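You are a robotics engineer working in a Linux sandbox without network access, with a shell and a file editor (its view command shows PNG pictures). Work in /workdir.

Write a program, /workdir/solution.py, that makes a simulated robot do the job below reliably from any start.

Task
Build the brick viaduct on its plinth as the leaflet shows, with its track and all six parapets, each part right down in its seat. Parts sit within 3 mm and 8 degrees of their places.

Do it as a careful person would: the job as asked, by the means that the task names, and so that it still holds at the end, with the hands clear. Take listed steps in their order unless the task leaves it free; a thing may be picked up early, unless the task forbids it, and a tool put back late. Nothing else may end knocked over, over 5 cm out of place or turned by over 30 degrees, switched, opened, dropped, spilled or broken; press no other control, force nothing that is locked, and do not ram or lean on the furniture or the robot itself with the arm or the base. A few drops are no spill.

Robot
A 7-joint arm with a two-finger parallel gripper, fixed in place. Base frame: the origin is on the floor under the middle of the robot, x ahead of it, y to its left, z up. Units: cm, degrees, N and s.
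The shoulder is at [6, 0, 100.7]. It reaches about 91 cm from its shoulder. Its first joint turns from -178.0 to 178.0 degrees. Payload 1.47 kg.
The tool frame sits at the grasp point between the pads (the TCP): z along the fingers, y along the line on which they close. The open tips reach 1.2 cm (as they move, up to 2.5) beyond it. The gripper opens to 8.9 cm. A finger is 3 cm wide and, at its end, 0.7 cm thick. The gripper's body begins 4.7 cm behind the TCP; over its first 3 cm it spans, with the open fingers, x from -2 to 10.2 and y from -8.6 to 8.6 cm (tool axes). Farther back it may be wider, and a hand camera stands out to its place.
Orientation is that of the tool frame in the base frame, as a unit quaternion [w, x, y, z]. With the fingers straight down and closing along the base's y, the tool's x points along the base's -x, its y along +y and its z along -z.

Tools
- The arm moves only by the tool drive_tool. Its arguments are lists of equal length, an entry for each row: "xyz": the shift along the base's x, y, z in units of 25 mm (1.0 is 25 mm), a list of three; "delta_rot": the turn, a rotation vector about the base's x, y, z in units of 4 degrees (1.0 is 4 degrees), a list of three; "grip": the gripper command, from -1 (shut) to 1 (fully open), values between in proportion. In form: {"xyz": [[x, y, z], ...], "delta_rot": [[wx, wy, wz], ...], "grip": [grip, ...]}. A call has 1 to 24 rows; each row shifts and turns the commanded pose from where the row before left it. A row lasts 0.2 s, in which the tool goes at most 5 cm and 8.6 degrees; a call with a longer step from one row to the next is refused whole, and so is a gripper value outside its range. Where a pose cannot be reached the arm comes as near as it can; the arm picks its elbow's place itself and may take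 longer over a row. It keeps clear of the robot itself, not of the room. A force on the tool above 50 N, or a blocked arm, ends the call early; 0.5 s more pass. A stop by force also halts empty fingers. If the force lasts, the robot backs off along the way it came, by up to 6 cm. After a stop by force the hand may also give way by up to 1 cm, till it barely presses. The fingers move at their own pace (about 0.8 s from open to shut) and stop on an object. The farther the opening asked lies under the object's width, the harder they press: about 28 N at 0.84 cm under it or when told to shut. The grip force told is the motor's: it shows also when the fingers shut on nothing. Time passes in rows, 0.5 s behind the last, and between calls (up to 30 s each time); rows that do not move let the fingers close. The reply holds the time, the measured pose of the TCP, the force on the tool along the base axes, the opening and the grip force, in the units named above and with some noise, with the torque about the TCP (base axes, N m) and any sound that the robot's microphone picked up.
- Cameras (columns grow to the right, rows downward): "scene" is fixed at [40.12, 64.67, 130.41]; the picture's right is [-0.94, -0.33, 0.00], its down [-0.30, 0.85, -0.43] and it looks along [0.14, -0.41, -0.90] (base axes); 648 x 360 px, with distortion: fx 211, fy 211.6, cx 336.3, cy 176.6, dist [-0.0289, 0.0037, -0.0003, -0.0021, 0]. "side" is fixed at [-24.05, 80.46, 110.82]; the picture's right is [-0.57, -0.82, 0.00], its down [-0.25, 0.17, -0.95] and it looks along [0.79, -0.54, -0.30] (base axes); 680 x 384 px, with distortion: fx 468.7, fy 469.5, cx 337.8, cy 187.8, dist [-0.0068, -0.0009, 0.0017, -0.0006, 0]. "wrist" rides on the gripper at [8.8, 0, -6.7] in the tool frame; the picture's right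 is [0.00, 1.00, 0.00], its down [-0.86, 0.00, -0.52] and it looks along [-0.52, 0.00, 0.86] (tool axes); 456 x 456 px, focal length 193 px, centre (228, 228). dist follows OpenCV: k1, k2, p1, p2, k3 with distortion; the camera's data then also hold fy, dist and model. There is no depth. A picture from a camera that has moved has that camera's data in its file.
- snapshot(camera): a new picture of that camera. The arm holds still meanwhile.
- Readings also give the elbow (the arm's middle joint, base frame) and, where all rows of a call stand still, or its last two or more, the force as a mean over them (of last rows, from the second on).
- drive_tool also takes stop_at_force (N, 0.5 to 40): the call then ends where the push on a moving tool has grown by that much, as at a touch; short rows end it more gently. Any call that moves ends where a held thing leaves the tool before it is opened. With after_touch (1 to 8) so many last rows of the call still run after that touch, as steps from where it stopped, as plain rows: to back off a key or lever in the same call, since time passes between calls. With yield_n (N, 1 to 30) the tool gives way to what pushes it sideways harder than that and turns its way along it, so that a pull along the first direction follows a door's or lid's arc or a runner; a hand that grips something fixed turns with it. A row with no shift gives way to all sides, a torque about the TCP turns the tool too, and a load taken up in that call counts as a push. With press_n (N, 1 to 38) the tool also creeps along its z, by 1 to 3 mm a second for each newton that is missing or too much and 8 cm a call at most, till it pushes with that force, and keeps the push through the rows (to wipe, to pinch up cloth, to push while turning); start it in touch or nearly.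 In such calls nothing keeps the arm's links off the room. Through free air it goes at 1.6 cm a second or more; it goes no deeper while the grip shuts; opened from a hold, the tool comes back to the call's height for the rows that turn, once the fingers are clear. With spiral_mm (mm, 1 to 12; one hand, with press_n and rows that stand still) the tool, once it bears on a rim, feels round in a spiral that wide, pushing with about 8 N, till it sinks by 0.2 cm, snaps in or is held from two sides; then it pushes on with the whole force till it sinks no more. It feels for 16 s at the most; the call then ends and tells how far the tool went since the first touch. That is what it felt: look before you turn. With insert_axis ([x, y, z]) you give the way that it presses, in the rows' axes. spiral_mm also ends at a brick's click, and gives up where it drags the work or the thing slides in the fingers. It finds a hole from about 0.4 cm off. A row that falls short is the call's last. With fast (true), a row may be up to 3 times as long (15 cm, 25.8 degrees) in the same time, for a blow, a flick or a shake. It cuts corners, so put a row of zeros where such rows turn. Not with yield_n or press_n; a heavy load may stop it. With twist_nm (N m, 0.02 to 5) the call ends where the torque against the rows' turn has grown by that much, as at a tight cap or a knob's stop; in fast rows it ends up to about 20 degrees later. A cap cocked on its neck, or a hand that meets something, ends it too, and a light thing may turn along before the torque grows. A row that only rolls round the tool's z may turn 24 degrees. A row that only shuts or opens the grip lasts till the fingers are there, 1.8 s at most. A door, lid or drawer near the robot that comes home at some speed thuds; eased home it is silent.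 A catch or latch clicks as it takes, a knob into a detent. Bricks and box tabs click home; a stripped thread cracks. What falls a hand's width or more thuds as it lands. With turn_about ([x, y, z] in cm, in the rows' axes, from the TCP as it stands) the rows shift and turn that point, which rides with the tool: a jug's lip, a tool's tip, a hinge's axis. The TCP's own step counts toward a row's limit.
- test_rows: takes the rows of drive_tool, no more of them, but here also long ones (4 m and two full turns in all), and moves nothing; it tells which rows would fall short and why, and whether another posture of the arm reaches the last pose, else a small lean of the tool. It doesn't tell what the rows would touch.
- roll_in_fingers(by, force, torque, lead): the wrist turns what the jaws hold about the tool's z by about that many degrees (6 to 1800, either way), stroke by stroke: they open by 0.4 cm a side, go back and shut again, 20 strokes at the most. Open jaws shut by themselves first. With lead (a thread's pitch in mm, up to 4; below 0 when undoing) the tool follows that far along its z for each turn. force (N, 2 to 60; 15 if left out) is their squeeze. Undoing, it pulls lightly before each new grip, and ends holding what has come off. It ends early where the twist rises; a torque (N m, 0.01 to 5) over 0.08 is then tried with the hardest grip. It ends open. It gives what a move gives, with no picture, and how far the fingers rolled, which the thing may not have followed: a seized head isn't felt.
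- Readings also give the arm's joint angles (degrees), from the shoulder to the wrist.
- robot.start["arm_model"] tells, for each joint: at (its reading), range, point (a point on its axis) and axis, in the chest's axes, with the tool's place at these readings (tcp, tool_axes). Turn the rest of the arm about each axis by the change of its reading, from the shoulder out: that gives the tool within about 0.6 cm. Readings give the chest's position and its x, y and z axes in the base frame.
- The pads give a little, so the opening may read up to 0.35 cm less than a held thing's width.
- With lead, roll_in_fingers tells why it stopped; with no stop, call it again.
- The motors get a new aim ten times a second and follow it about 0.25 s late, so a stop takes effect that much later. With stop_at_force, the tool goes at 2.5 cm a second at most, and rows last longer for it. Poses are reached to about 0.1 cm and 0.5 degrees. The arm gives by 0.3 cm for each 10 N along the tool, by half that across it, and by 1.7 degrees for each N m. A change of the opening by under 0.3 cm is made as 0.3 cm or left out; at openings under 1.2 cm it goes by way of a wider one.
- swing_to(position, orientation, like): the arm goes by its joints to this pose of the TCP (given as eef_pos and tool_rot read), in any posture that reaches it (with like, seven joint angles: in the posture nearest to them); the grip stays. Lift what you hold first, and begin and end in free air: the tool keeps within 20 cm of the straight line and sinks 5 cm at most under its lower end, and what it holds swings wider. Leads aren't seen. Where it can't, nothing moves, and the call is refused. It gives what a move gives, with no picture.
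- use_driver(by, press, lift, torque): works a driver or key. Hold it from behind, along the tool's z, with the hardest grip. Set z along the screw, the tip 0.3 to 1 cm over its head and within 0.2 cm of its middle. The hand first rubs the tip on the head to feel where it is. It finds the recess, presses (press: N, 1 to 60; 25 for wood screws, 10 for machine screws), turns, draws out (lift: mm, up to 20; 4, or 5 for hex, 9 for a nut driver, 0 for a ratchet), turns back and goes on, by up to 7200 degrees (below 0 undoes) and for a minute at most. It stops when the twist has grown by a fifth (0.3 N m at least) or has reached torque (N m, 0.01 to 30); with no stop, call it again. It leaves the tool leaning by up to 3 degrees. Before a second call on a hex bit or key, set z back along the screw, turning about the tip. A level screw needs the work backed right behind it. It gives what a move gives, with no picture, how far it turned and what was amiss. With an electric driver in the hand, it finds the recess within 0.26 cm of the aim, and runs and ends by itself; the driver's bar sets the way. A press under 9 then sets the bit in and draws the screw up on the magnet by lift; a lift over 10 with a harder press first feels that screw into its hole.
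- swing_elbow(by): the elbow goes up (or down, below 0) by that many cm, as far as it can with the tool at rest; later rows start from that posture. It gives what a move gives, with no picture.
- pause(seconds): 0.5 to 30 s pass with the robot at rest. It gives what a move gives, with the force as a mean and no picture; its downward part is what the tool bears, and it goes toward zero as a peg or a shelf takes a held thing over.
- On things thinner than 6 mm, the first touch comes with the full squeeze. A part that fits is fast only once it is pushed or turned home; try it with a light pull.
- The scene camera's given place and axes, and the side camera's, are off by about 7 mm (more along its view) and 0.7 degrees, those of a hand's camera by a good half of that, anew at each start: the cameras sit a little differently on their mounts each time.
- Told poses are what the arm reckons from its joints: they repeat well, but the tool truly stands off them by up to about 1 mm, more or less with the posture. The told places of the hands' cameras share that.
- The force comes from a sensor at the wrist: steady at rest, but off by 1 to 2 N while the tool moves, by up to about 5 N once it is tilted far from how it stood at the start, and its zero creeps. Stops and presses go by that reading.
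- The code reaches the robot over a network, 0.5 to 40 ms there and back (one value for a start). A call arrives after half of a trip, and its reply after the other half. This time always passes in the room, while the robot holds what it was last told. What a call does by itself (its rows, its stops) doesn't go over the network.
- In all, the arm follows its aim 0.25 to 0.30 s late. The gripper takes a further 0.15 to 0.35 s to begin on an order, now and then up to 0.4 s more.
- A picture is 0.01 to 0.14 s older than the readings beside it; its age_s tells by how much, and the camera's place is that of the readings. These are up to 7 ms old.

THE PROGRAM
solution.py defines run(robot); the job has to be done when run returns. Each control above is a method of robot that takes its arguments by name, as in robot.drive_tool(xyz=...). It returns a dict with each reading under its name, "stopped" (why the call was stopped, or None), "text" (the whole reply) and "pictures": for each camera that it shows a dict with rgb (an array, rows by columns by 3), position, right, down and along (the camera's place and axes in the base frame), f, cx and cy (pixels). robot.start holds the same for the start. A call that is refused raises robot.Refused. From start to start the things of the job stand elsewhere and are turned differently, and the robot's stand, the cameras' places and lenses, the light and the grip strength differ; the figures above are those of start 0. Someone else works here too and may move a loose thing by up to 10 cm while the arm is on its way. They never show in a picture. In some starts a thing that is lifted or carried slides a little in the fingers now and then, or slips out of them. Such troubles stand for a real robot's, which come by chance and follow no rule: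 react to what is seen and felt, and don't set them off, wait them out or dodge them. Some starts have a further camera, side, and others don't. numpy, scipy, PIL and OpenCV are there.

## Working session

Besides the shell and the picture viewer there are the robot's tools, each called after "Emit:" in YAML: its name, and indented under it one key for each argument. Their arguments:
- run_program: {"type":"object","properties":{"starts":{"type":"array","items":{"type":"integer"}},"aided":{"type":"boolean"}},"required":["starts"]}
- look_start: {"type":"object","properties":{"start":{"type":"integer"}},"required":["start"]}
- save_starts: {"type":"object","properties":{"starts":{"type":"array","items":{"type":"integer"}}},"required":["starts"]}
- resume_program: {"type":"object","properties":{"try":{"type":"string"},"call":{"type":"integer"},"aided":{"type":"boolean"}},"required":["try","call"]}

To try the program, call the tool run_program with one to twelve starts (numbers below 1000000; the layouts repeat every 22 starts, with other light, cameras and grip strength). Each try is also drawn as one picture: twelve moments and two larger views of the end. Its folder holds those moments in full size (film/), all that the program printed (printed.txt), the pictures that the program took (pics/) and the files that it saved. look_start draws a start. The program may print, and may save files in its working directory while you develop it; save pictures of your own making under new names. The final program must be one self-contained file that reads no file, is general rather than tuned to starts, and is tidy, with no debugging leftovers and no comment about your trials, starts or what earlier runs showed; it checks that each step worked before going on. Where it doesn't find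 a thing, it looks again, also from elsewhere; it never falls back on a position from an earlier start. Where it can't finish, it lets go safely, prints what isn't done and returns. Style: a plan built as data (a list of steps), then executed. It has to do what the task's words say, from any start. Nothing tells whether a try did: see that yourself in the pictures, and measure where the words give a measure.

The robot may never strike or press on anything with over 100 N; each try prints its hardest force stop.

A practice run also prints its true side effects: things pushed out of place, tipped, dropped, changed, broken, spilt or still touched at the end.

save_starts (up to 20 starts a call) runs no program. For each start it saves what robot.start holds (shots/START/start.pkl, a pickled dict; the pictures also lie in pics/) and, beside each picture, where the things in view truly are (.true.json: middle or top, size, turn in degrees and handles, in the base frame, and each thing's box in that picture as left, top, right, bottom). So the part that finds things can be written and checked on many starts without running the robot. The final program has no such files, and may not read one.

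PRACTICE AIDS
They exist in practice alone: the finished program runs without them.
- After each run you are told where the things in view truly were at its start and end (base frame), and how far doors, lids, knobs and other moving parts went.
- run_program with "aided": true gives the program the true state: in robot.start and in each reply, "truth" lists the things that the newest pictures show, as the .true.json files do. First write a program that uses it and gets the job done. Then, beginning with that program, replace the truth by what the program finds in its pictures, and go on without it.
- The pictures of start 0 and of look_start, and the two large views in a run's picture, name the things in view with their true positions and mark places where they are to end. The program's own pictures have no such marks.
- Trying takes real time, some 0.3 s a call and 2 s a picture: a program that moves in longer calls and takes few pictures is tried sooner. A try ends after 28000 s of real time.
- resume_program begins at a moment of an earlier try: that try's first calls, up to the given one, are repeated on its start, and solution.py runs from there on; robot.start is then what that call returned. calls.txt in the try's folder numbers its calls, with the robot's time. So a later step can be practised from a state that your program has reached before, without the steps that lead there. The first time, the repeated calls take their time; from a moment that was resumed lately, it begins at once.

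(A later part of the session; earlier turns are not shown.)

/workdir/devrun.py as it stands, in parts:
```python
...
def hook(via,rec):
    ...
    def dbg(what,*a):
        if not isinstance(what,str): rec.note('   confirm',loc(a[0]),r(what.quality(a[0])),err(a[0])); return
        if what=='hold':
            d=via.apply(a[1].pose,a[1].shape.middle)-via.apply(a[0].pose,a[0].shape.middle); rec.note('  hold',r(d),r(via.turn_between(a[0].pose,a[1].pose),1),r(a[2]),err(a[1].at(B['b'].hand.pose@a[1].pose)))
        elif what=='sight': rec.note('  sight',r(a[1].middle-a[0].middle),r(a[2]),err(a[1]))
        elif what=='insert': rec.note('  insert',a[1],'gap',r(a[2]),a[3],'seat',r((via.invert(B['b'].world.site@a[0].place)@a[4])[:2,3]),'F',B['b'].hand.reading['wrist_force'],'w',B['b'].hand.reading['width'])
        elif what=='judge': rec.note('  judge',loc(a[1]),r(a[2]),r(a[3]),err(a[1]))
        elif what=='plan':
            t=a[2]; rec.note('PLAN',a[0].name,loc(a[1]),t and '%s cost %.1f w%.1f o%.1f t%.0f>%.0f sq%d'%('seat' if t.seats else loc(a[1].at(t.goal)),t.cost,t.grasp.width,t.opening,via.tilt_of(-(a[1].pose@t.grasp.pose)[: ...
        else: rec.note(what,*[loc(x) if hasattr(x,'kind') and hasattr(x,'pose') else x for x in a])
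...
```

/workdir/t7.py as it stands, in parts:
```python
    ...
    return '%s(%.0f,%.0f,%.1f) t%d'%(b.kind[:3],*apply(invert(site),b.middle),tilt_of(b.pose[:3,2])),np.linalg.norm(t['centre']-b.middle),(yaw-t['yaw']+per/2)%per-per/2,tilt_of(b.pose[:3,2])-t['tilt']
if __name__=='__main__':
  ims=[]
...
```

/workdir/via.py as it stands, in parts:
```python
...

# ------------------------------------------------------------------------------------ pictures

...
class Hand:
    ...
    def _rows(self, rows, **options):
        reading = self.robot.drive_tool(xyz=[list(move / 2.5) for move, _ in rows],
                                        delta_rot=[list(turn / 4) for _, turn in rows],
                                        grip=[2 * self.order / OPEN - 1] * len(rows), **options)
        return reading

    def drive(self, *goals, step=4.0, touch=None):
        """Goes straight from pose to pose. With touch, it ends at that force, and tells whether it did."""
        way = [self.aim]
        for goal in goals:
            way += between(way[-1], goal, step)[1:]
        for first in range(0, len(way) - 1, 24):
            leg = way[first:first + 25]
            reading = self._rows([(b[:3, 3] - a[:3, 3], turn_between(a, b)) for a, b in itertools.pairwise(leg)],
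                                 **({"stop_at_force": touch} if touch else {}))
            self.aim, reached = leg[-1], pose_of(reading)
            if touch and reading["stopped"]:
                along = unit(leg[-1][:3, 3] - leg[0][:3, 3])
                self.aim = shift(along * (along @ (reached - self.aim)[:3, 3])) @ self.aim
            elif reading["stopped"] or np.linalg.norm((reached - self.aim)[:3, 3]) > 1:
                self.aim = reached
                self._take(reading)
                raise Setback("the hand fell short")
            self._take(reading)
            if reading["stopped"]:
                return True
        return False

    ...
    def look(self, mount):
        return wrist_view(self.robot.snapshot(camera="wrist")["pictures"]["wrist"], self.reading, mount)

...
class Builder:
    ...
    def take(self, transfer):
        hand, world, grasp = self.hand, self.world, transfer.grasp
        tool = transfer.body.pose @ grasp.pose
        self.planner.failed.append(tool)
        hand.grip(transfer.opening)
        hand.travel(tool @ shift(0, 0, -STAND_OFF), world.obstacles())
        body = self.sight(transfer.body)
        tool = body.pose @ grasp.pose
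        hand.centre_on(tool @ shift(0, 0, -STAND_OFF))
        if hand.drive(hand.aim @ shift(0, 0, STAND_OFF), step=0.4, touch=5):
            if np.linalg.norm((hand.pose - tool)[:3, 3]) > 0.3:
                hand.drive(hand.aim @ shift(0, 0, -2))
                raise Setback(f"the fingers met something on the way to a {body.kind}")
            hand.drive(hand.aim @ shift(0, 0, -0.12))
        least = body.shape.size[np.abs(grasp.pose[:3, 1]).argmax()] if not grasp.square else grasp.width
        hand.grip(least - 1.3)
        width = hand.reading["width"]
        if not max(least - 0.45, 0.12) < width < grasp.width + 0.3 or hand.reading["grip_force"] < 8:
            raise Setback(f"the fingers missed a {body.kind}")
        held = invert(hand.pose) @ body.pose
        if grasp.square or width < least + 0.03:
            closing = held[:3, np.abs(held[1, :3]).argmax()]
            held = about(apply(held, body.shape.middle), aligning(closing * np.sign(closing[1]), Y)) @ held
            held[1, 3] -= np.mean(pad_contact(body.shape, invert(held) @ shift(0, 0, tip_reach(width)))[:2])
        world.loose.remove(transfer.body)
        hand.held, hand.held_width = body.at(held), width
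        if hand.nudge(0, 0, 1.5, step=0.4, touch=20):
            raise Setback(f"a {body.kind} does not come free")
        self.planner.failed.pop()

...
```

View /workdir/runs/013_start10/film.png

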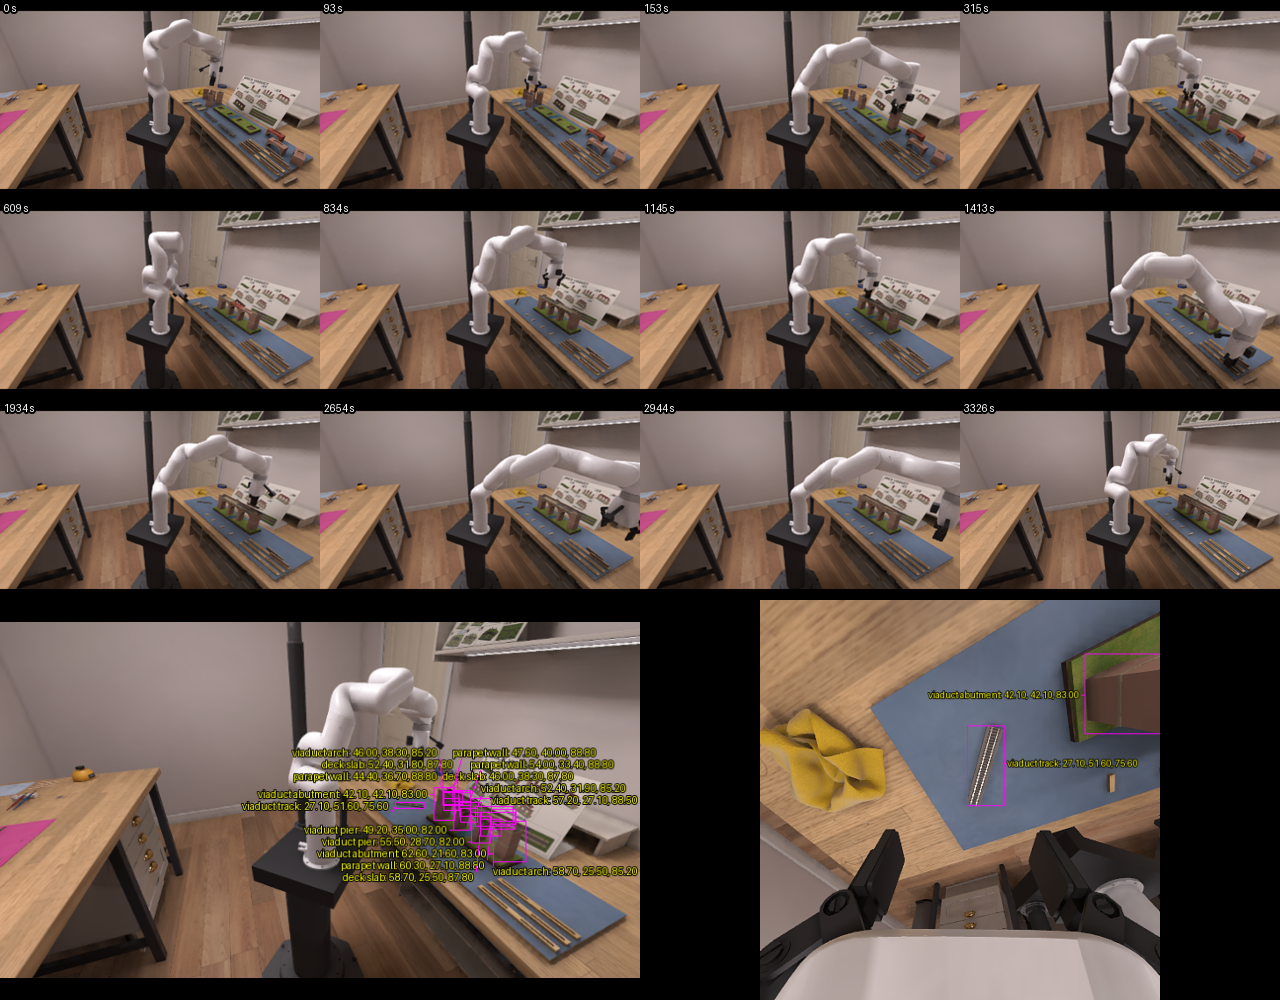

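```bash
cd /workdir; grep -v confirm runs/013_start10/diag.txt | awk '$1>588' | grep -v "hold \[-\?0.0[0-9]*, -\?0.0[0-9]*, -\?0.0[0-9]*\]" | cut -c1-150 | head -130
```

```text
 591  933   sight [-0.0, -0.06, 0.0] 0.74 err[-0.2, -0.02, 0.07] tilt0
 595  939 !! left track: the fingers missed a track
 602  954 PLAN left track tra(-6.68,0.00,13.50 y0 t3) seat cost 2.5 w2.5 o4.3 t3>0 sq1
 605  960   sight [-0.02, 0.04, -0.0] 0.78 err[-0.06, 0.04, 0.23] tilt0
 609  966 !! left track: the fingers missed a track
 616  979 PLAN left track tra(-6.68,0.10,13.39 y-0 t1) seat cost 2.6 w2.5 o4.3 t1>0 sq1
 619  983   sight [-0.05, 0.01, -0.0] 0.79 err[-0.07, -0.05, 0.12] tilt0
 622  988 !! left track: the fingers missed a track
 630  996 PLAN right track tra(-36.12,-9.44,0.40 y-45 t0) seat cost 1.5 w2.5 o4.3 t0>0 sq1
 633 1002   sight [0.02, -0.02, 0.0] 0.91 err[-0.07, 0.07, 0.04] tilt0
 644 1018   insert (0, 0) gap 0.36 True seat [0.03, 0.02] F [0.1, -0.5, 0.9] w 2.5
 648 1023   insert (0, 0) gap 0.27 True seat [0.01, 0.01] F [0.2, -0.3, 0.0] w 2.5
 652 1028   insert (0, 0.13) gap 0.08 True seat [0.03, -0.03] F [0.2, -0.4, 0.6] w 2.5
 661 1044   judge tra(6.87,-0.09,13.72 y0 t3) 0.74 [0.02, 0.08, 0.53] err[0.02, -0.1, 0.45] tilt0
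 661 1044 !! right track: the right track is not down in its seat
 668 1055 PLAN right track tra(6.86,0.05,13.44 y1 t2) seat cost 1.8 w2.5 o4.3 t2>0 sq1
 671 1058   sight [-0.1, 0.01, -0.0] 0.86 err[-0.07, -0.03, 0.17] tilt0
 674 1063 !! right track: the fingers missed a track
 681 1071 PLAN right track tra(6.71,0.07,13.35 y-0 t1) seat cost 1.8 w2.5 o4.3 t1>0 sq1
 684 1076   sight [0.05, -0.0, 0.0] 0.77 err[-0.09, 0.09, 0.08] tilt0
 688 1082 !! right track: the fingers missed a track
 695 1090 PLAN right track tra(6.72,-0.11,13.12 y-0 t179) None
 695 1090 !! right track: a track cannot be grasped
 702 1101 PLAN right track tra(-5.54,-0.09,13.15 y0 t168) None
 702 1101 !! right track: a track cannot be grasped
 711 1115 PLAN right track tra(-5.06,-0.09,13.40 y0 t1) tra(-36.00,-9.50,0.40 y-45 t0) cost 1.7 w2.5 o4.3 t1>0 sq1
 714 1120   sight [0.07, -0.01, 0.0] 0.64 err[1.73, 0.05, 0.14] tilt0
 717 1124 !! right track: the fingers missed a track
 724 1132 PLAN right track tra(-6.43,0.12,13.35 y0 t2) tra(-36.00,-9.50,0.40 y-90 t0) cost 4.6 w2.9 o4.7 t0>2 sq0
 727 1139   sight [-0.04, 0.02, -0.01] 0.73 err[0.18, -0.0, 0.08] tilt0
 731 1145 !! right track: the fingers missed a track
 763 1189 PLAN right track tra(-6.38,0.10,13.33 y1 t178) tra(-36.00,-9.50,6.73 y-135 t90) cost 5.6 w2.5 o4.3 t21>70 sq1
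 766 1196   sight [0.01, 0.03, 0.01] 0.78 err[0.33, 0.09, -0.03] tilt7
 772 1203   hold [-0.31, 0.02, 0.33] [0.0, 1.7, -0.0] [0.54, 0.5, 0.69, 0.27] err[-0.11, 0.01, -0.22] tilt8
 788 1224 !! right track: a track is not where it was
 821 1275 PLAN right track tra(6.76,-0.02,13.37 y-1 t0) seat cost 2.5 w2.5 o4.3 t0>0 sq1
 824 1281   sight [0.07, 0.03, 0.0] 0.77 err[-0.13, 0.11, 0.11] tilt0
 827 1286 !! right track: the fingers missed a track
 835 1301 PLAN far left parapet par(25.56,-13.08,1.15 y-0 t0) seat cost 0.5 w0.6 o2.4 t0>0 sq1
 838 1304   sight [0.02, -0.04, -0.0] 0.9 err[-0.03, 0.09, -0.02] tilt0
 848 1321   insert (0, 0) gap -0.03 True seat [-0.02, 0.04] F [0.2, -0.4, 1.0] w 0.55
 855 1330   judge par(-9.05,2.39,13.58 y0 t2) 0.95 [0.11, 0.05, 0.03] err[-0.06, 0.08, 0.02] tilt0
 861 1348 PLAN far middle parapet par(25.59,-17.06,1.15 y0 t0) seat cost 1.0 w0.6 o2.4 t0>0 sq1
 864 1355   sight [0.02, -0.0, 0.0] 0.94 err[-0.01, 0.1, -0.02] tilt0
 875 1372   insert (0, 0) gap -0.02 True seat [0.05, -0.04] F [-0.1, -0.6, 1.0] w 0.55
 882 1384   judge par(0.05,2.36,13.58 y-0 t12) 0.88 [0.04, 0.2, 0.04] err[-0.01, 0.21, 0.02] tilt0
 888 1402 PLAN far right parapet par(37.33,-17.09,1.15 y-0 t0) seat cost 1.0 w0.6 o2.4 t0>0 sq1
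 891 1409   sight [0.09, -0.06, 0.0] 0.93 err[0.0, 0.02, -0.01] tilt0
 901 1424   insert (0, 0) gap -0.04 True seat [0.02, -0.06] F [-0.1, -0.8, 1.0] w 0.55
 910 1440   judge par(8.87,2.42,13.22 y1 t2) 0.91 [0.16, 0.31, 0.51] err[-0.25, 0.29, -0.34] tilt0
 910 1440 !! far right parapet: the far right parapet is not down in its seat
 944 1496 PLAN far right parapet par(45.76,-14.31,-0.53 y86 t1) seat cost 1.3 w0.6 o2.4 t1>0 sq1
 947 1503   sight [0.09, -0.02, -0.0] 0.89 err[-0.01, 0.09, -0.1] tilt0
 959 1521   insert (0, 0) gap 1.48 True seat [-0.04, -0.1] F [0.0, -0.7, 0.4] w 0.55
 961 1522   hold [0.12, -0.04, -0.29] [0.0, -0.2, -0.1] [0.73, 0.74, 0.68, 0.68] err[-0.05, 0.0, 0.14] tilt2
 963 1524   insert (0, 0) gap 1.82 True seat [0.02, -0.13] F [-0.1, -0.7, 0.8] w 0.55
 965 1525   hold [-0.16, 0.04, 0.15] [-0.0, -1.9, -0.0] [0.89, 0.88, 0.8, 0.83] err[0.03, 0.02, -0.01] tilt2
 967 1528   insert (0, 0.13) gap 1.77 True seat [0.01, -0.12] F [0.1, -1.0, 0.9] w 0.55
 971 1530   insert (0, -0.13) gap 1.77 True seat [-0.01, -0.11] F [-0.1, -0.8, 0.9] w 0.55
 975 1534   insert (0.17, 0) gap 1.77 True seat [0.04, -0.11] F [-0.2, -0.9, 0.9] w 0.55
 979 1536   insert (-0.17, 0) gap 1.77 True seat [-0.0, -0.14] F [0.0, -0.8, 0.9] w 0.55
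 983 1540   insert (0.15, 0.15) gap 1.74 True seat [-0.01, -0.1] F [-0.5, -0.6, 1.7] w 0.55
 988 1543   insert (-0.15, -0.15) gap 1.76 True seat [0.02, -0.07] F [-0.2, -0.9, 0.5] w 0.55
 993 1547   insert (0.15, -0.15) gap 1.77 True seat [-0.04, -0.15] F [-0.2, -0.8, 0.5] w 0.55
 997 1550   insert (-0.15, 0.15) gap 1.73 True seat [0.04, -0.1] F [-0.2, -1.0, 1.0] w 0.55
1001 1553   insert (0, 0.28) gap 1.75 True seat [0.03, -0.06] F [-0.1, -0.8, 1.1] w 0.55
1006 1557   insert (0, -0.28) gap 1.76 True seat [0.01, -0.06] F [-0.3, -1.0, 0.6] w 0.55
1010 1560   insert (0.35, 0) gap 1.76 True seat [0.02, -0.09] F [0.2, -0.8, 1.0] w 0.55
1014 1563   insert (-0.35, 0) gap 1.76 True seat [0.02, -0.1] F [-0.4, -0.8, 0.8] w 0.55
1015 1564 !! far right parapet: the far right parapet does not go into its seat
1058 1636 PLAN far right parapet par(-24.06,-14.43,0.85 y-90 t0) seat cost 1.3 w0.6 o2.4 t0>0 sq1
1061 1640   sight [-0.0, 0.02, -0.0] 0.95 err[-0.06, 0.07, 0.08] tilt0
1071 1653   insert (0, 0) gap 1.65 True seat [0.06, -0.12] F [-0.1, -0.8, 0.7] w 0.55
1075 1656   insert (0, 0) gap 1.66 True seat [0.06, -0.11] F [-0.1, -0.8, 0.8] w 0.55
1079 1659   insert (0, 0.13) gap 1.67 True seat [0.05, -0.13] F [-0.3, -1.0, 0.8] w 0.55
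1083 1662   insert (0, -0.13) gap 1.65 True seat [0.04, -0.1] F [-0.2, -0.8, 0.8] w 0.55
1087 1666   insert (0.17, 0) gap 1.65 True seat [0.04, -0.13] F [-0.4, -0.7, 0.6] w 0.55
1091 1669   insert (-0.17, 0) gap 1.65 True seat [0.05, -0.1] F [0.1, -0.8, 0.4] w 0.55
1095 1672   insert (0.15, 0.15) gap 1.69 True seat [0.05, -0.1] F [-0.2, -1.0, 1.0] w 0.55
1099 1675   insert (-0.15, -0.15) gap 1.65 True seat [0.05, -0.12] F [-0.1, -0.7, 0.7] w 0.55
1103 1678   insert (0.15, -0.15) gap 1.68 True seat [0.04, -0.1] F [-0.1, -0.7, 0.8] w 0.55
1107 1681   insert (-0.15, 0.15) gap 1.65 True seat [0.03, -0.08] F [-0.1, -0.8, 1.1] w 0.55
1112 1685   insert (0, 0.28) gap 1.67 True seat [0.06, -0.08] F [-0.1, -0.9, 1.2] w 0.55
1117 1689   insert (0, -0.28) gap 1.64 True seat [0.05, -0.08] F [-0.1, -0.7, 0.7] w 0.55
1121 1692   insert (0.35, 0) gap 1.66 True seat [0.01, -0.08] F [-0.1, -0.8, 0.8] w 0.55
1126 1696   insert (-0.35, 0) gap 1.64 True seat [0.08, -0.1] F [0.1, -0.7, 0.6] w 0.55
1127 1696 !! far right parapet: the far right parapet does not go into its seat
1169 1765 PLAN far right parapet par(-24.03,-14.47,0.85 y-89 t0) seat cost 1.3 w0.6 o2.4 t0>0 sq1
1172 1769   sight [0.05, -0.05, -0.0] 0.93 err[0.06, 0.02, 0.08] tilt0
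1183 1784   insert (0, 0) gap 1.68 True seat [0.05, -0.07] F [0.0, -1.0, 0.9] w 0.55
1187 1787   insert (0, 0) gap 1.7 True seat [0.07, -0.09] F [0.0, -0.6, 0.9] w 0.55
1192 1791   insert (0, 0.13) gap 1.69 True seat [0.0, -0.1] F [-0.1, -0.7, 0.5] w 0.55
1196 1794   insert (0, -0.13) gap 1.7 True seat [0.05, -0.04] F [-0.3, -0.4, 0.4] w 0.55
1200 1797   insert (0.17, 0) gap 1.68 True seat [-0.04, -0.1] F [-0.2, -0.8, 1.2] w 0.55
1205 1801   insert (-0.17, 0) gap 1.69 True seat [-0.01, -0.01] F [-0.2, -0.7, 1.2] w 0.55
1209 1804   insert (0.15, 0.15) gap 1.71 True seat [0.02, -0.02] F [0.0, -0.3, 1.1] w 0.55
1214 1808   insert (-0.15, -0.15) gap 1.69 True seat [-0.0, -0.08] F [-0.1, -0.5, 0.4] w 0.55
1218 1811   insert (0.15, -0.15) gap 1.65 True seat [0.03, -0.08] F [-0.4, -0.6, 0.5] w 0.55
1222 1814   insert (-0.15, 0.15) gap 1.71 True seat [0.05, -0.05] F [-0.2, -0.6, 0.9] w 0.55
1226 1818   insert (0, 0.28) gap 1.67 True seat [0.03, -0.05] F [-0.3, -0.4, 0.7] w 0.55
1230 1822   insert (0, -0.28) gap 0.49 True seat [-0.01, -0.02] F [-0.5, -0.5, 1.3] w 0.55
1235 1826   insert (0.35, 0) gap 1.7 True seat [0.06, 0.01] F [-0.2, -0.5, 1.0] w 0.55
1239 1830   insert (-0.35, 0) gap 1.7 True seat [0.07, 0.0] F [-0.2, -0.8, 1.1] w 0.55
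1240 1830 !! far right parapet: the far right parapet does not go into its seat
1245 1837   hold [-0.38, 0.04, 1.01] [0.0, 1.4, 0.1] [0.85, 0.84, 0.86, 0.79] err[0.07, -0.39, -1.0] tilt4
1281 1900 PLAN far right parapet par(-24.17,-14.06,0.85 y-91 t0) seat cost 1.3 w0.6 o2.4 t0>0 sq1
1284 1905   sight [0.07, 0.03, -0.0] 0.97 err[0.0, 0.08, 0.08] tilt0
1295 1919   insert (0, 0) gap 1.66 True seat [0.02, -0.03] F [-0.3, -0.6, 0.9] w 0.55
1297 1920   hold [-0.24, 0.03, 0.32] [-0.1, -2.6, 0.0] [0.73, 0.74, 0.76, 0.76] err[-0.23, 0.05, -0.25] tilt1
1299 1923   insert (0, 0) gap 1.5 True seat [0.06, -0.03] F [-0.1, -0.7, 0.5] w 0.55
1304 1927   insert (0, 0.13) gap 1.54 True seat [0.04, -0.04] F [-0.1, -0.6, 0.9] w 0.55
1309 1932   insert (0, -0.13) gap 1.54 True seat [0.04, -0.05] F [-0.4, -0.6, 0.8] w 0.55
1314 1936   insert (0.17, 0) gap 1.53 True seat [0.03, -0.02] F [-0.4, -0.7, 0.2] w 0.55
1318 1939   insert (-0.17, 0) gap 1.51 True seat [0.04, -0.01] F [-0.4, -0.8, 0.8] w 0.55
1323 1944   insert (0.15, 0.15) gap 1.53 True seat [0.02, -0.03] F [0.0, -0.7, 0.4] w 0.55
1327 1947   insert (-0.15, -0.15) gap 1.51 True seat [0.05, -0.05] F [-0.2, -0.6, 0.5] w 0.55
1331 1950   insert (0.15, -0.15) gap 1.49 True seat [0.04, -0.01] F [-0.5, -0.8, 0.6] w 0.55
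1335 1954   insert (-0.15, 0.15) gap 1.51 True seat [0.01, -0.03] F [-0.6, -0.8, 1.0] w 0.55
1339 1957   insert (0, 0.28) gap 1.49 True seat [0.02, -0.06] F [-0.4, -0.7, 1.1] w 0.55
1343 1961   insert (0, -0.28) gap 1.52 True seat [0.0, -0.05] F [-0.6, -0.9, 0.6] w 0.55
1347 1964   insert (0.35, 0) gap 1.5 True seat [0.05, 0.01] F [-0.3, -0.5, 0.6] w 0.55
1351 1967   insert (-0.35, 0) gap 1.49 True seat [0.02, -0.03] F [-0.6, -0.7, 0.6] w 0.55
1352 1968 !! far right parapet: the far right parapet does not go into its seat
1394 2029 PLAN far right parapet par(-24.09,-14.28,0.85 y-90 t0) seat cost 1.3 w0.6 o2.4 t0>0 sq1
1397 2035   sight [-0.0, -0.06, -0.0] 0.93 err[-0.04, 0.03, 0.08] tilt0
1408 2048   insert (0, 0) gap 1.68 True seat [0.04, -0.04] F [-0.6, -0.8, 0.9] w 0.55
1412 2052   insert (0, 0) gap 1.67 True seat [0.06, -0.04] F [-0.7, -0.8, 0.8] w 0.55
1417 2056   insert (0, 0.13) gap 1.66 True seat [0.01, -0.05] F [-0.8, -0.8, 0.8] w 0.55
1422 2060   insert (0, -0.13) gap 1.66 True seat [0.0, -0.03] F [-0.6, -0.7, 0.7] w 0.55
1426 2063   insert (0.17, 0) gap 1.64 True seat [-0.01, -0.05] F [-0.7, -0.8, 0.7] w 0.55
```

```bash
cd /workdir; grep -v confirm runs/013_start8/diag.txt | grep -v "hold \[-\?0.0[0-9]*, -\?0.0[0-9]*, -\?0.0[0-9]*\]" | grep -v "sight \[" | cut -c1-150 | head -150
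```

```text
  43   96 PLAN left abutment abu(-25.62,-4.98,6.45 y-6 t0) seat cost 0.4 w5.2 o7.0 t0>0 sq1
  56  114   insert (0, 0) gap -0.04 True seat [0.01, 0.01] F [-0.1, 0.2, 0.1] w 5.19
  63  125   judge abu(-14.46,0.05,7.91 y-0 t0) 0.59 [0.03, 0.07, 0.07] err[0.1, 0.05, 0.13] tilt0
  70  136 PLAN right abutment abu(-31.75,6.03,6.45 y75 t0) seat cost 0.7 w5.2 o7.0 t0>0 sq1
  84  158   insert (0, 0) gap -0.02 True seat [-0.01, -0.01] F [0.1, 0.6, 0.1] w 5.19
  91  165   judge abu(14.50,0.02,7.88 y180 t0) 0.59 [0.03, 0.03, 0.04] err[-0.04, 0.04, 0.1] tilt0
  98  176 PLAN left pier pie(-34.83,-1.59,5.45 y1 t0) seat cost 0.3 w4.9 o6.7 t0>0 sq1
 114  199   insert (0, 0) gap 0.02 True seat [0.03, 0.03] F [0.5, 0.5, 0.2] w 4.89
 121  213   judge pie(-4.50,0.00,6.85 y0 t0) 0.66 [0.01, 0.01, 0.01] err[-0.04, 0.01, 0.08] tilt0
 128  227 PLAN right pier pie(-24.00,4.71,5.45 y31 t0) seat cost 0.4 w4.9 o6.7 t0>0 sq1
 144  250   insert (0, 0) gap -0.04 True seat [-0.01, 0.01] F [0.4, 0.2, 0.1] w 4.89
 153  263   judge pie(4.53,0.06,6.82 y0 t0) 0.66 [0.02, 0.05, 0.03] err[-0.01, 0.08, 0.05] tilt0
 158  272 PLAN left arch arc(25.51,6.49,2.40 y-0 t0) seat cost 0.4 w4.0 o5.8 t0>0 sq1
 167  286 STOP stopped in row 1: the held thing left the tool; the commanded pose is now the measured one
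 167  286 !! left arch: the part left the fingers
 199  347 PLAN left arch arc(25.41,6.59,2.40 y2 t0) seat cost 0.4 w4.0 o5.8 t0>0 sq1
 215  375   insert (0, 0) gap 0.02 True seat [0.01, 0.03] F [0.2, 0.1, 0.1] w 4.0
 222  386   judge arc(-9.00,0.02,9.95 y0 t0) 0.83 [0.05, 0.03, 0.04] err[-0.04, 0.03, -0.03] tilt0
 228  400 PLAN middle arch arc(29.80,-1.90,2.40 y71 t0) seat cost 0.6 w4.0 o5.8 t0>0 sq1
 243  428   insert (0, 0) gap 0.04 True seat [-0.0, 0.04] F [0.2, 0.3, 0.1] w 4.0
 250  439   judge arc(0.01,0.12,9.94 y0 t1) 0.85 [0.02, 0.13, 0.03] err[-0.03, 0.03, -0.04] tilt0
 257  447 PLAN right arch arc(39.53,0.99,2.40 y42 t0) seat cost 0.7 w4.0 o5.8 t10>10 sq1
 270  464   hold [-0.26, 0.01, 1.24] [-0.0, -0.2, 0.0] [0.35, 0.33, 0.63, 0.63] err[-0.07, 0.03, 0.01] tilt0
 273  474   insert (0, 0) gap -0.01 True seat [0.05, 0.08] F [0.1, 0.2, 0.3] w 4.0
 281  486   judge arc(9.04,0.11,9.97 y0 t0) 0.82 [0.03, 0.06, 0.02] err[-0.1, 0.02, -0.01] tilt0
 288  500 PLAN left deck dec(-42.90,-15.79,0.60 y150 t0) seat cost 0.9 w5.6 o7.4 t10>10 sq1
 301  521   insert (0, 0) gap 0.05 True seat [-0.03, -0.02] F [0.1, 0.1, 0.5] w 5.6
 308  528   judge dec(-9.04,0.06,12.55 y-180 t1) 0.72 [0.07, 0.05, 0.05] err[-0.08, 0.06, -0.02] tilt0
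 317  544 PLAN middle deck dec(-21.99,-14.03,0.60 y90 t0) seat cost 1.7 w5.6 o7.4 t10>10 sq1
 333  569   insert (0, 0) gap 0.06 True seat [0.08, 0.1] F [0.7, 0.5, 0.7] w 5.6
 340  580   judge dec(0.08,0.06,12.61 y-180 t0) 0.68 [0.07, 0.06, 0.07] err[-0.06, -0.03, 0.03] tilt0
 346  596 PLAN right deck dec(-31.90,-18.07,0.60 y70 t0) seat cost 2.3 w5.6 o7.4 t20>20 sq1
 359  617   insert (0, 0) gap 0.01 True seat [0.02, 0.09] F [0.5, 0.5, 0.0] w 5.6
 366  627   judge dec(9.09,0.11,12.58 y0 t0) 0.72 [0.06, 0.01, 0.05] err[0.05, 0.03, 0.0] tilt0
 373  639 PLAN left track tra(8.49,-15.49,1.10 y0 t0) seat cost 1.2 w2.5 o4.3 t0>0 sq1
 386  657   insert (0, 0) gap 0.1 True seat [0.07, 0.04] F [0.4, 0.4, 0.3] w 2.48
 393  668   judge tra(-6.68,0.10,13.31 y0 t2) 0.71 [0.09, 0.02, 0.12] err[-0.02, 0.01, 0.03] tilt0
 399  678 PLAN right track tra(-8.53,-15.48,1.10 y-0 t0) seat cost 4.0 w2.5 o4.3 t10>10 sq1
 412  699   insert (0, 0) gap 0.16 True seat [0.09, 0.09] F [0.2, 0.9, 0.4] w 2.48
 421  714   judge tra(6.76,0.09,13.44 y0 t2) 0.72 [0.12, 0.06, 0.27] err[-0.08, 0.01, 0.16] tilt0
 421  714 !! right track: the right track is not down in its seat
 428  727 PLAN right track tra(6.96,0.12,13.33 y0 t4) tra(-36.00,5.50,0.40 y-90 t0) cost 5.4 w3.4 o5.2 t0>4 sq0
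 434  741 !! right track: the fingers missed a track
 441  755 PLAN right track tra(6.94,0.18,13.30 y-0 t1) tra(-36.00,5.50,0.40 y-90 t0) cost 3.2 w2.8 o4.6 t0>1 sq0
 450  768   hold [-0.0, -0.1, -0.11] [10.6, -9.8, -4.3] [0.36, 0.4, 0.7, 0.54] err[0.12, -0.07, 0.14] tilt1
 463  790 PLAN right track tra(-36.00,5.64,0.40 y-84 t0) seat cost 1.6 w2.5 o4.3 t0>0 sq1
 471  801 STOP stopped in row 4: the held thing left the tool; the commanded pose is now the measured one
 471  801 !! right track: the part left the fingers
 505  851 PLAN right track tra(-36.03,5.66,0.40 y96 t0) seat cost 1.6 w2.5 o4.3 t0>0 sq1
 511  860 !! right track: the fingers missed a track
 518  870 PLAN right track tra(-36.32,5.77,0.20 y96 t179) tra(-36.00,5.50,6.73 y-135 t90) cost 5.6 w2.5 o3.7 t20>70 sq1
 544  912 PLAN right track tra(-36.26,5.36,6.73 y3 t90) tra(-36.00,5.50,6.73 y-132 t90) cost 12.5 w2.5 o4.3 t32>32 sq1
 567  954 !! right track: a track is not where it was
 574  969 PLAN right track tra(-36.15,-1.73,0.40 y89 t0) seat cost 1.6 w2.5 o4.3 t0>0 sq1
 580  978 !! right track: the fingers missed a track
 587  990 PLAN right track tra(-36.34,-1.73,0.40 y89 t0) seat cost 1.8 w2.5 o4.3 t0>0 sq1
 594 1003 !! right track: the fingers missed a track
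 603 1020 PLAN far left parapet par(25.60,-12.96,1.15 y0 t0) seat cost 0.8 w0.6 o2.4 t0>0 sq1
 614 1037   hold [-0.65, 0.01, 0.78] [0.0, -5.7, 0.0] [0.58, 0.45, 0.59, 0.42] err[0.68, -0.04, -0.86] tilt0
 617 1042   insert (0, 0) gap -0.21 True seat [-0.03, 0.04] F [0.3, 0.4, 0.8] w 0.56
 624 1049   judge par(-9.05,2.29,14.02 y-0 t9) 0.77 [0.19, 0.09, 1.08] err[0.51, -0.01, -0.05] tilt8
 624 1049 !! far left parapet: the far left parapet is not down in its seat
 631 1067 PLAN far left parapet par(-9.59,2.38,14.11 y0 t11) seat cost 1.0 w0.6 o2.4 t11>0 sq1
 645 1085   insert (0, 0) gap 0.45 True seat [-0.06, 0.01] F [0.4, 0.4, 1.4] w 0.56
 647 1086   hold [-0.19, -0.02, 0.14] [0.0, -2.4, -0.2] [0.62, 0.62, 0.44, 0.35] err[0.05, 0.1, -0.11] tilt7
 650 1091   insert (0, 0) gap 0.42 True seat [-0.06, 0.07] F [0.5, 0.3, 1.0] w 0.56
 655 1096   insert (0, 0.13) gap 0.74 True seat [-0.03, 0.04] F [0.6, -0.1, 0.0] w 0.56
 657 1097   hold [0.66, 0.01, -1.48] [-0.0, -0.7, 0.1] [0.79, 0.78, 0.83, 0.78] err[-0.5, 0.14, 1.35] tilt5
 659 1100   insert (0, -0.13) gap 1.99 True seat [-0.06, 0.06] F [0.3, 0.8, 1.7] w 0.56
 661 1100   hold [-0.45, -0.02, 0.8] [-0.0, -1.4, -0.0] [0.65, 0.71, 0.81, 0.62] err[-0.1, 0.13, 0.57] tilt5
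 663 1104   insert (0.17, 0) gap 0.88 True seat [-0.02, 0.04] F [0.8, 1.0, 1.6] w 0.56
 667 1108   insert (-0.17, 0) gap 0.9 True seat [0.05, -0.04] F [0.3, 0.9, 1.8] w 0.56
 669 1109   hold [3.83, 0.04, -2.45] [0.1, -37.9, -0.1] [0.64, 0.58, 0.64, 0.7] 
 670 1111 STOP stopped in row 5: the force on the tool passed its limit at 55 N (the readings are from after the stop); the commanded pose is now the 
 670 1111 !! far left parapet: the hand fell short
 672 1112   hold [-4.66, 0.05, 8.24] [-0.1, -31.8, 0.2] [0.22, 0.21, 0.57, 0.37] 
 674 1114 REFUSED swing_to it found no way there; nothing moved
 678 1123   hold [-0.87, -0.0, 0.8] [-0.2, -3.3, 0.1] [0.38, 0.31, 0.4, 0.28] 
 689 1146 PLAN far left parapet par(25.60,-17.00,1.15 y-0 t0) seat cost 0.8 w0.6 o2.4 t0>0 sq1
 702 1166   insert (0, 0) gap -0.07 True seat [0.07, 0.02] F [0.3, 0.3, 0.8] w 0.56
 709 1173   judge par(-9.00,2.42,13.43 y-0 t2) 0.91 [0.02, 0.1, 0.2] err[-0.05, 0.12, -0.15] tilt0
 716 1187 PLAN far middle parapet par(37.41,-8.98,1.15 y0 t0) seat cost 0.8 w0.6 o2.4 t0>0 sq1
 729 1211   insert (0, 0) gap -0.06 True seat [0.08, -0.04] F [0.2, 0.4, 0.7] w 0.56
 736 1219   judge par(0.08,2.30,13.55 y0 t3) 0.92 [0.0, 0.03, 0.08] 
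 743 1236 PLAN far right parapet par(46.72,-16.56,-0.40 y129 t1) seat cost 0.9 w0.6 o2.4 t10>10 sq1
 756 1259   insert (0, 0) gap -0.05 True seat [0.06, -0.04] F [0.5, 0.6, 1.2] w 0.56
 763 1266   judge par(9.04,2.36,13.52 y-180 t5) 0.92 [0.03, 0.03, 0.09] err[-0.0, 0.08, -0.05] tilt0
 769 1275 PLAN near left parapet par(35.65,9.27,0.77 y174 t3) seat cost 2.1 w0.6 o2.4 t19>20 sq1
 784 1300   insert (0, 0) gap -0.06 True seat [0.05, 0.08] F [0.4, 0.1, 1.3] w 0.56
 791 1308   judge par(-9.00,-1.97,13.63 y-180 t29) 0.86 [0.02, 0.7, 0.22] 
 791 1308 !! near left parapet: the near left parapet is not down in its seat
 825 1377 PLAN near left parapet par(-28.78,7.56,0.85 y136 t0) seat cost 0.9 w0.6 o2.4 t0>0 sq1
 840 1398   insert (0, 0) gap 1.66 True seat [-0.03, 0.03] F [0.8, 0.3, 0.8] w 0.56
 844 1402   insert (0, 0) gap 1.66 True seat [-0.02, 0.04] F [0.5, 0.5, 0.4] w 0.56
 848 1405   insert (0, 0.13) gap 1.67 True seat [-0.01, 0.02] F [0.2, 0.4, 0.6] w 0.56
 852 1408   insert (0, -0.13) gap 1.68 True seat [0.01, -0.02] F [0.6, 0.5, 0.2] w 0.56
 854 1408   hold [0.24, 0.01, -0.81] [-0.0, -3.4, 0.1] [0.71, 0.67, 0.76, 0.76] err[-0.32, 0.04, 0.85] tilt1
 856 1410 !! near left parapet: the hand fell short
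 857 1411 !! near left parapet: the hand fell short
 862 1422 PLAN near left parapet par(46.32,-5.55,-0.47 y103 t6) par(36.00,5.50,0.85 y90 t0) cost 3.9 w0.8 o2.6 t15>21 sq0
 872 1442   hold [-0.11, 0.1, 0.06] [-0.5, -2.0, -1.6] [0.71, 0.81, 0.74, 0.0] err[0.23, -0.02, -0.16] tilt12
 883 1457 PLAN near left parapet par(35.99,5.70,0.85 y43 t0) seat cost 1.2 w0.6 o2.4 t10>10 sq1
 896 1476   insert (0, 0) gap 1.59 True seat [0.06, -0.04] F [0.5, 0.8, 0.8] w 0.56
 900 1480   insert (0, 0) gap 1.61 True seat [-0.02, -0.0] F [0.5, 0.8, 0.8] w 0.56
 904 1483   insert (0, 0.13) gap 1.6 True seat [0.06, -0.01] F [0.6, 0.4, 0.5] w 0.56
 909 1487   insert (0, -0.13) gap 1.6 True seat [0.03, -0.05] F [0.8, 0.3, 0.6] w 0.56
 911 1488   hold [7.16, 0.03, 3.64] [-0.0, -60.9, 0.5] [0.63, 0.58, 0.58, 0.75] 
 911 1488 !! near left parapet: the near left parapet does not go into its seat
 917 1494   hold [-8.26, -0.13, 2.65] [-1.3, 108.7, -0.2] [0.01, -0.05, 0.02, 0.43] 
 918 1497 !! near left parapet: the hand fell short
 918 1497 !! near left parapet: no parapet is in sight
 922 1499 REFUSED swing_to it found no way there; nothing moved
 924 1500 REFUSED swing_to it found no way there; nothing moved
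 926 1502 REFUSED swing_to it found no way there; nothing moved
 928 1503 REFUSED swing_to it found no way there; nothing moved
 930 1504 REFUSED swing_to it found no way there; nothing moved
 932 1505 REFUSED swing_to it found no way there; nothing moved
 934 1506 REFUSED swing_to it found no way there; nothing moved
 936 1508 REFUSED swing_to it found no way there; nothing moved
 936 1508 !! near left parapet: there is no free way
 936 1508 !! near left parapet: no parapet is in sight
 938 1510   hold [3.92, 0.17, -4.08] [-0.5, 11.4, -0.0] [0.48, 0.41, 0.38, 0.52] 
 939 1510 REFUSED swing_to it found no way there; nothing moved
 940 1510 REFUSED swing_to it found no way there; nothing moved
 941 1510 REFUSED swing_to it found no way there; nothing moved
 942 1510 REFUSED swing_to it found no way there; nothing moved
 943 1510 REFUSED swing_to it found no way there; nothing moved
 944 1510 REFUSED swing_to it found no way there; nothing moved
 945 1510 REFUSED swing_to it found no way there; nothing moved
 946 1510 REFUSED swing_to it found no way there; nothing moved
 947 1510 REFUSED swing_to it found no way there; nothing moved
 948 1510 REFUSED swing_to it found no way there; nothing moved
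 948 1510 !! near left parapet: there is no free way
 948 1510 !! near left parapet: no parapet is in sight
 950 1512   hold [-0.62, 0.01, -0.38] [0.0, -10.8, -0.0] [0.5, 0.65, 0.73, 0.74] err[1.39, 1.41, -2.14] tilt17
 951 1512 REFUSED swing_to it found no way there; nothing moved
 952 1512 REFUSED swing_to it found no way there; nothing moved
 953 1512 REFUSED swing_to it found no way there; nothing moved
 954 1512 REFUSED swing_to it found no way there; nothing moved
 955 1512 REFUSED swing_to it found no way there; nothing moved
 956 1512 REFUSED swing_to it found no way there; nothing moved
 957 1512 REFUSED swing_to it found no way there; nothing moved
 958 1512 REFUSED swing_to it found no way there; nothing moved
 959 1512 REFUSED swing_to it found no way there; nothing moved
 960 1512 REFUSED swing_to it found no way there; nothing moved
 960 1512 !! near left parapet: there is no free way
 960 1512 !! near left parapet: no parapet is in sight
 963 1514 REFUSED swing_to it found no way there; nothing moved
 964 1514 REFUSED swing_to it found no way there; nothing moved
 965 1514 REFUSED swing_to it found no way there; nothing moved
```

```bash
cd /workdir; cat > rr.py <<'E'
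"""read a recorded run: python rr.py run a b   prints calls; import for load()"""
import sys,pickle,glob,numpy as np,cv2
def load(run):
    d=glob.glob('/workdir/runs/%s*'%run)[0]; start,log=pickle.load(open(d+'/rec.pkl','rb')); return start,[None]+log
def pic(o):
    p=dict(o['pictures']['wrist']); p['rgb']=cv2.imdecode(p['rgb'],1); return p
def show(log,a,b):
    for i in range(a,b+1):
        n,k,o=log[i]
        if isinstance(o,str): print(i,n,'REFUSED',o[:80]); continue
        s=''
        if n=='drive_tool': s='d%s n%d g%.2f %s'%(np.round(np.sum(k['xyz'],0)*2.5,2).tolist(),len(k['xyz']),(k['grip'][0]+1)/2*8.89,k.get('stop_at_force',''))
        print(i,n[:5],s,'t%.0f'%o['t'],o['eef_pos'],'w',o['width'],o['grip_force'],'F',o['wrist_force'],(o['stopped'] or '')[:30],o.get('sound',''))
def sheet(log,ids,out='v/m.png',crop=None,sc=1,cols=3):
    ims=[]
    for i in ids:
        while log[i][0]!='snapshot': i+=1
        im=pic(log[i][2])['rgb'][...,::-1]
        if crop: im=im[crop[1]:crop[3],crop[0]:crop[2]]
        im=cv2.resize(np.ascontiguousarray(im),None,fx=sc,fy=sc,interpolation=cv2.INTER_CUBIC); cv2.putText(im,str(i),(5,18),0,0.6,(0,255,255),2); ims.append(im)
    while len(ims)%cols: ims.append(0*ims[0])
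    cv2.imwrite(out,np.vstack([np.hstack(ims[i:i+cols]) for i in range(0,len(ims),cols)]))
if __name__=='__main__':
    start,log=load(sys.argv[1])
    for r in sys.argv[2:]: show(log,*map(int,r.split('-'))); print()
E
python rr.py 013_start10 451-457 465-469 478-490 633-638; python rr.py 013_start8 376-381 466-472 508-512 163-168
```

```text
Traceback (most recent call last):
  File "/workdir/rr.py", line 25, in <module>
    for r in sys.argv[2:]: show(log,*map(int,r.split('-'))); print()
                           ~~~~^^^^^^^^^^^^^^^^^^^^^^^^^^^^
  File "/workdir/rr.py", line 13, in show
    print(i,n[:5],s,'t%.0f'%o['t'],o['eef_pos'],'w',o['width'],o['grip_force'],'F',o['wrist_force'],(o['stopped'] or '')[:30],o.get('sound',''))
                            ~^^^^^
KeyError: 't'
Traceback (most recent call last):
  File "/workdir/rr.py", line 25, in <module>
    for r in sys.argv[2:]: show(log,*map(int,r.split('-'))); print()
                           ~~~~^^^^^^^^^^^^^^^^^^^^^^^^^^^^
  File "/workdir/rr.py", line 13, in show
    print(i,n[:5],s,'t%.0f'%o['t'],o['eef_pos'],'w',o['width'],o['grip_force'],'F',o['wrist_force'],(o['stopped'] or '')[:30],o.get('sound',''))
                            ~^^^^^
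KeyError: 't'
```

```bash
cd /workdir; sed -i "s/        s=''/        if n=='snapshot': print(i,n); continue\n        s=''/" rr.py; python rr.py 013_start10 451-457 465-469 478-483 633-638; python rr.py 013_start8 376-381 466-472 508-512 163-168; python - <<'E'
import rr
s,l=rr.load('013_start10'); print(l[455][2]['text']); print(l[455][2].keys())
E
```

```text
451 snapshot
452 drive d[-0.05, -0.01, 0.01] n1 g4.30  t722 [47.46, 14.97, 82.81] w 4.33 0.1 F [0.2, -0.1, -0.1]  
453 drive d[-0.06, -0.04, -0.03] n1 g4.30  t723 [47.33, 14.92, 82.8] w 4.33 0.1 F [0.3, 0.0, 0.0]  
454 drive d[-0.0, 0.0, -4.0] n10 g4.30 5 t726 [47.32, 14.94, 78.81] w 4.33 0.0 F [0.2, 0.1, -0.1]  
455 drive d[0.0, 0.0, 0.0] n1 g1.20  t727 [47.41, 14.95, 79.04] w 1.21 0.1 F [-0.2, -0.1, 4.3]  
456 drive d[0.0, 0.0, 0.0] n1 g2.41  t729 [47.38, 14.94, 79.03] w 2.42 0.0 F [0.2, -0.1, -0.2]  
457 drive d[0.0, -0.0, 4.0] n4 g2.41  t730 [47.42, 14.87, 82.81] w 2.42 0.1 F [0.1, 0.0, -0.3]  

465 snapshot
466 drive d[0.0, 0.0, 0.0] n1 g4.30  t740 [35.4, 26.91, 82.95] w 4.33 0.0 F [0.2, -0.2, -0.1]  
467 drive d[0.02, 0.02, -4.0] n11 g4.30 5 t743 [35.44, 26.86, 79.0] w 4.33 0.0 F [0.2, 0.0, 0.0]  
468 drive d[0.0, 0.0, 0.0] n1 g1.20  t745 [35.44, 26.86, 79.03] w 1.21 0.0 F [1.0, 0.0, 3.4]  
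469 drive d[0.0, 0.0, 0.0] n1 g2.41  t747 [35.39, 26.87, 79.02] w 2.42 0.0 F [0.5, 0.0, 2.5]  

478 snapshot
479 drive d[0.01, 0.07, 0.0] n1 g4.30  t760 [35.16, 26.83, 82.78] w 4.29 0.1 F [0.5, -0.3, -0.2]  
480 drive d[0.0, 0.0, -4.0] n11 g4.30 5 t763 [35.2, 26.91, 78.9] w 4.29 0.1 F [0.1, 0.0, -0.1]  
481 drive d[0.0, 0.0, 0.0] n1 g1.20  t764 [35.21, 26.88, 78.8] w 2.5 28.5 F [0.2, -0.1, -0.1]  
482 drive d[0.0, 0.0, 1.5] n4 g1.20 20 t766 [35.13, 26.88, 80.36] w 2.5 27.3 F [0.1, 0.0, -0.2]  
483 drive d[0.0, 0.0, 16.0] n6 g1.20  t768 [35.23, 26.81, 96.41] w 2.5 27.6 F [0.1, 0.0, -0.5]  

633 snapshot
634 drive d[0.02, -0.02, 0.0] n1 g4.30  t1003 [20.07, 50.67, 82.06] w 4.33 0.0 F [0.2, -0.3, 0.0]  
635 drive d[-0.0, -0.0, -4.0] n11 g4.30 5 t1006 [20.12, 50.73, 78.11] w 4.33 0.0 F [0.3, -0.2, 0.2]  
636 drive d[0.0, 0.0, 0.0] n1 g1.20  t1007 [20.12, 50.73, 78.11] w 2.54 27.3 F [0.3, -0.1, 0.2]  
637 drive d[0.0, 0.0, 1.5] n4 g1.20 20 t1008 [20.12, 50.69, 79.68] w 2.54 28.0 F [0.3, -0.3, -0.3]  
638 drive d[0.0, 0.0, 16.0] n6 g1.20  t1010 [20.13, 50.71, 95.7] w 2.5 27.7 F [0.3, -0.3, -0.1]  

376 snapshot
377 drive d[-0.01, 0.01, 0.0] n1 g4.30  t643 [34.05, -27.97, 82.77] w 4.33 0.0 F [0.5, 0.0, 0.0]  
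378 drive d[0.0, -0.01, -4.0] n10 g4.30 5 t645 [34.03, -27.99, 78.7] w 4.33 0.0 F [0.2, 0.1, -0.1]  
379 drive d[0.0, 0.0, 0.0] n1 g1.20  t646 [34.03, -27.99, 78.71] w 2.48 28.1 F [0.2, 0.3, -0.2]  
380 drive d[0.0, 0.0, 1.5] n4 g1.20 20 t648 [34.01, -27.96, 80.23] w 2.48 27.6 F [0.6, 0.0, -0.2]  
381 drive d[0.0, 0.0, 16.0] n6 g1.20  t650 [33.98, -27.94, 96.34] w 2.48 27.9 F [0.7, 0.3, -0.7]  

466 snapshot
467 drive d[0.04, -0.02, 0.01] n1 g4.30  t794 [55.15, 16.48, 82.06] w 4.24 0.0 F [0.3, 0.3, -0.2]  
468 drive d[-0.0, -0.0, -4.0] n11 g4.30 5 t797 [55.15, 16.52, 78.09] w 4.24 0.0 F [0.3, 0.3, -0.2]  
469 drive d[0.0, 0.0, 0.0] n1 g1.20  t798 [55.15, 16.52, 78.08] w 2.48 27.8 F [0.3, 0.4, -0.4]  
470 drive d[0.0, 0.0, 1.5] n4 g1.20 20 t800 [55.09, 16.52, 79.66] w 2.48 27.9 F [0.2, 0.2, -0.6]  
471 drive d[0.0, 0.0, 16.0] n6 g1.20  t801 [55.05, 16.5, 88.99] w 1.16 0.1 F [0.2, 0.4, -0.1] stopped in row 4: the held thi 
472 drive d[0.0, 0.0, 0.0] n1 g2.36  t802 [55.08, 16.51, 89.01] w 2.37 0.0 F [0.3, 0.4, -0.1]  

508 snapshot
509 drive d[0.07, 0.02, 0.01] n1 g4.30  t856 [55.15, 16.59, 82.07] w 4.28 0.1 F [0.1, 0.0, -0.1]  
510 drive d[-0.0, -0.0, -4.0] n11 g4.30 5 t859 [55.19, 16.61, 78.1] w 4.28 0.2 F [0.5, 0.0, -0.4]  
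511 drive d[0.0, 0.0, 0.0] n1 g1.20  t860 [55.34, 16.65, 78.45] w 1.2 0.1 F [0.0, 0.1, 5.3]  
512 drive d[0.0, 0.0, 0.0] n1 g2.40  t862 [55.33, 16.64, 78.47] w 2.39 0.1 F [0.2, 0.2, -0.2]  

163 drive d[-0.03, 0.06, -0.05] n1 g5.80  t280 [56.05, -44.87, 85.0] w 5.8 0.1 F [0.5, -0.3, -0.3]  
164 drive d[0.0, -0.0, -4.0] n10 g5.80 5 t282 [56.03, -44.9, 80.96] w 5.8 0.0 F [0.5, 0.0, -0.2]  
165 drive d[0.0, 0.0, 0.0] n1 g2.70  t284 [56.03, -44.9, 80.96] w 4.0 28.4 F [0.3, -0.1, -0.1]  
166 drive d[0.0, 0.0, 1.5] n4 g2.70 20 t285 [56.04, -44.88, 82.58] w 4.0 0.1 F [0.4, 0.1, -0.3]  
167 drive d[0.0, 0.0, 16.0] n6 g2.70  t286 [56.02, -44.84, 83.73] w 2.67 0.0 F [0.4, 0.3, -0.5] stopped in row 1: the held thi 
168 drive d[0.0, 0.0, 0.0] n1 g3.87  t287 [56.03, -44.85, 83.77] w 3.88 0.0 F [0.3, 0.1, 0.1]  

t: 727.1
eef_pos: [47.41, 14.95, 79.04]
tool_rot: [-0.001, 0.924, -0.383, 0.0]
wrist_force: [-0.2, -0.1, 4.3]
mean force: [-0.11, -0.11, 2.59]
ft_torque: [-0.04, 0.06, 0.01]
width: 1.21
grip_force: 0.1
joint angles: [20.1, 12.1, -0.2, 135.0, 0.2, 32.8, 64.8]
elbow: [16.62, 3.91, 128.18]
joints allow a turn about the tool's z of: [120.0, -280.0]
chest position: [-0.01, -0.01, 100.71]
chest axes: [[1.0, 0.0, 0.0001], [0.0, 1.0, 0.0], [-0.0001, 0.0, 1.0]]
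dict_keys(['stopped', 'text', 't', 'eef_pos', 'tool_rot', 'wrist_force', 'mean force', 'ft_torque', 'width', 'grip_force', 'joint angles', 'elbow', "joints allow a turn about the tool's z of", 'chest position', 'chest axes', 'truth', 'pictures'])
```

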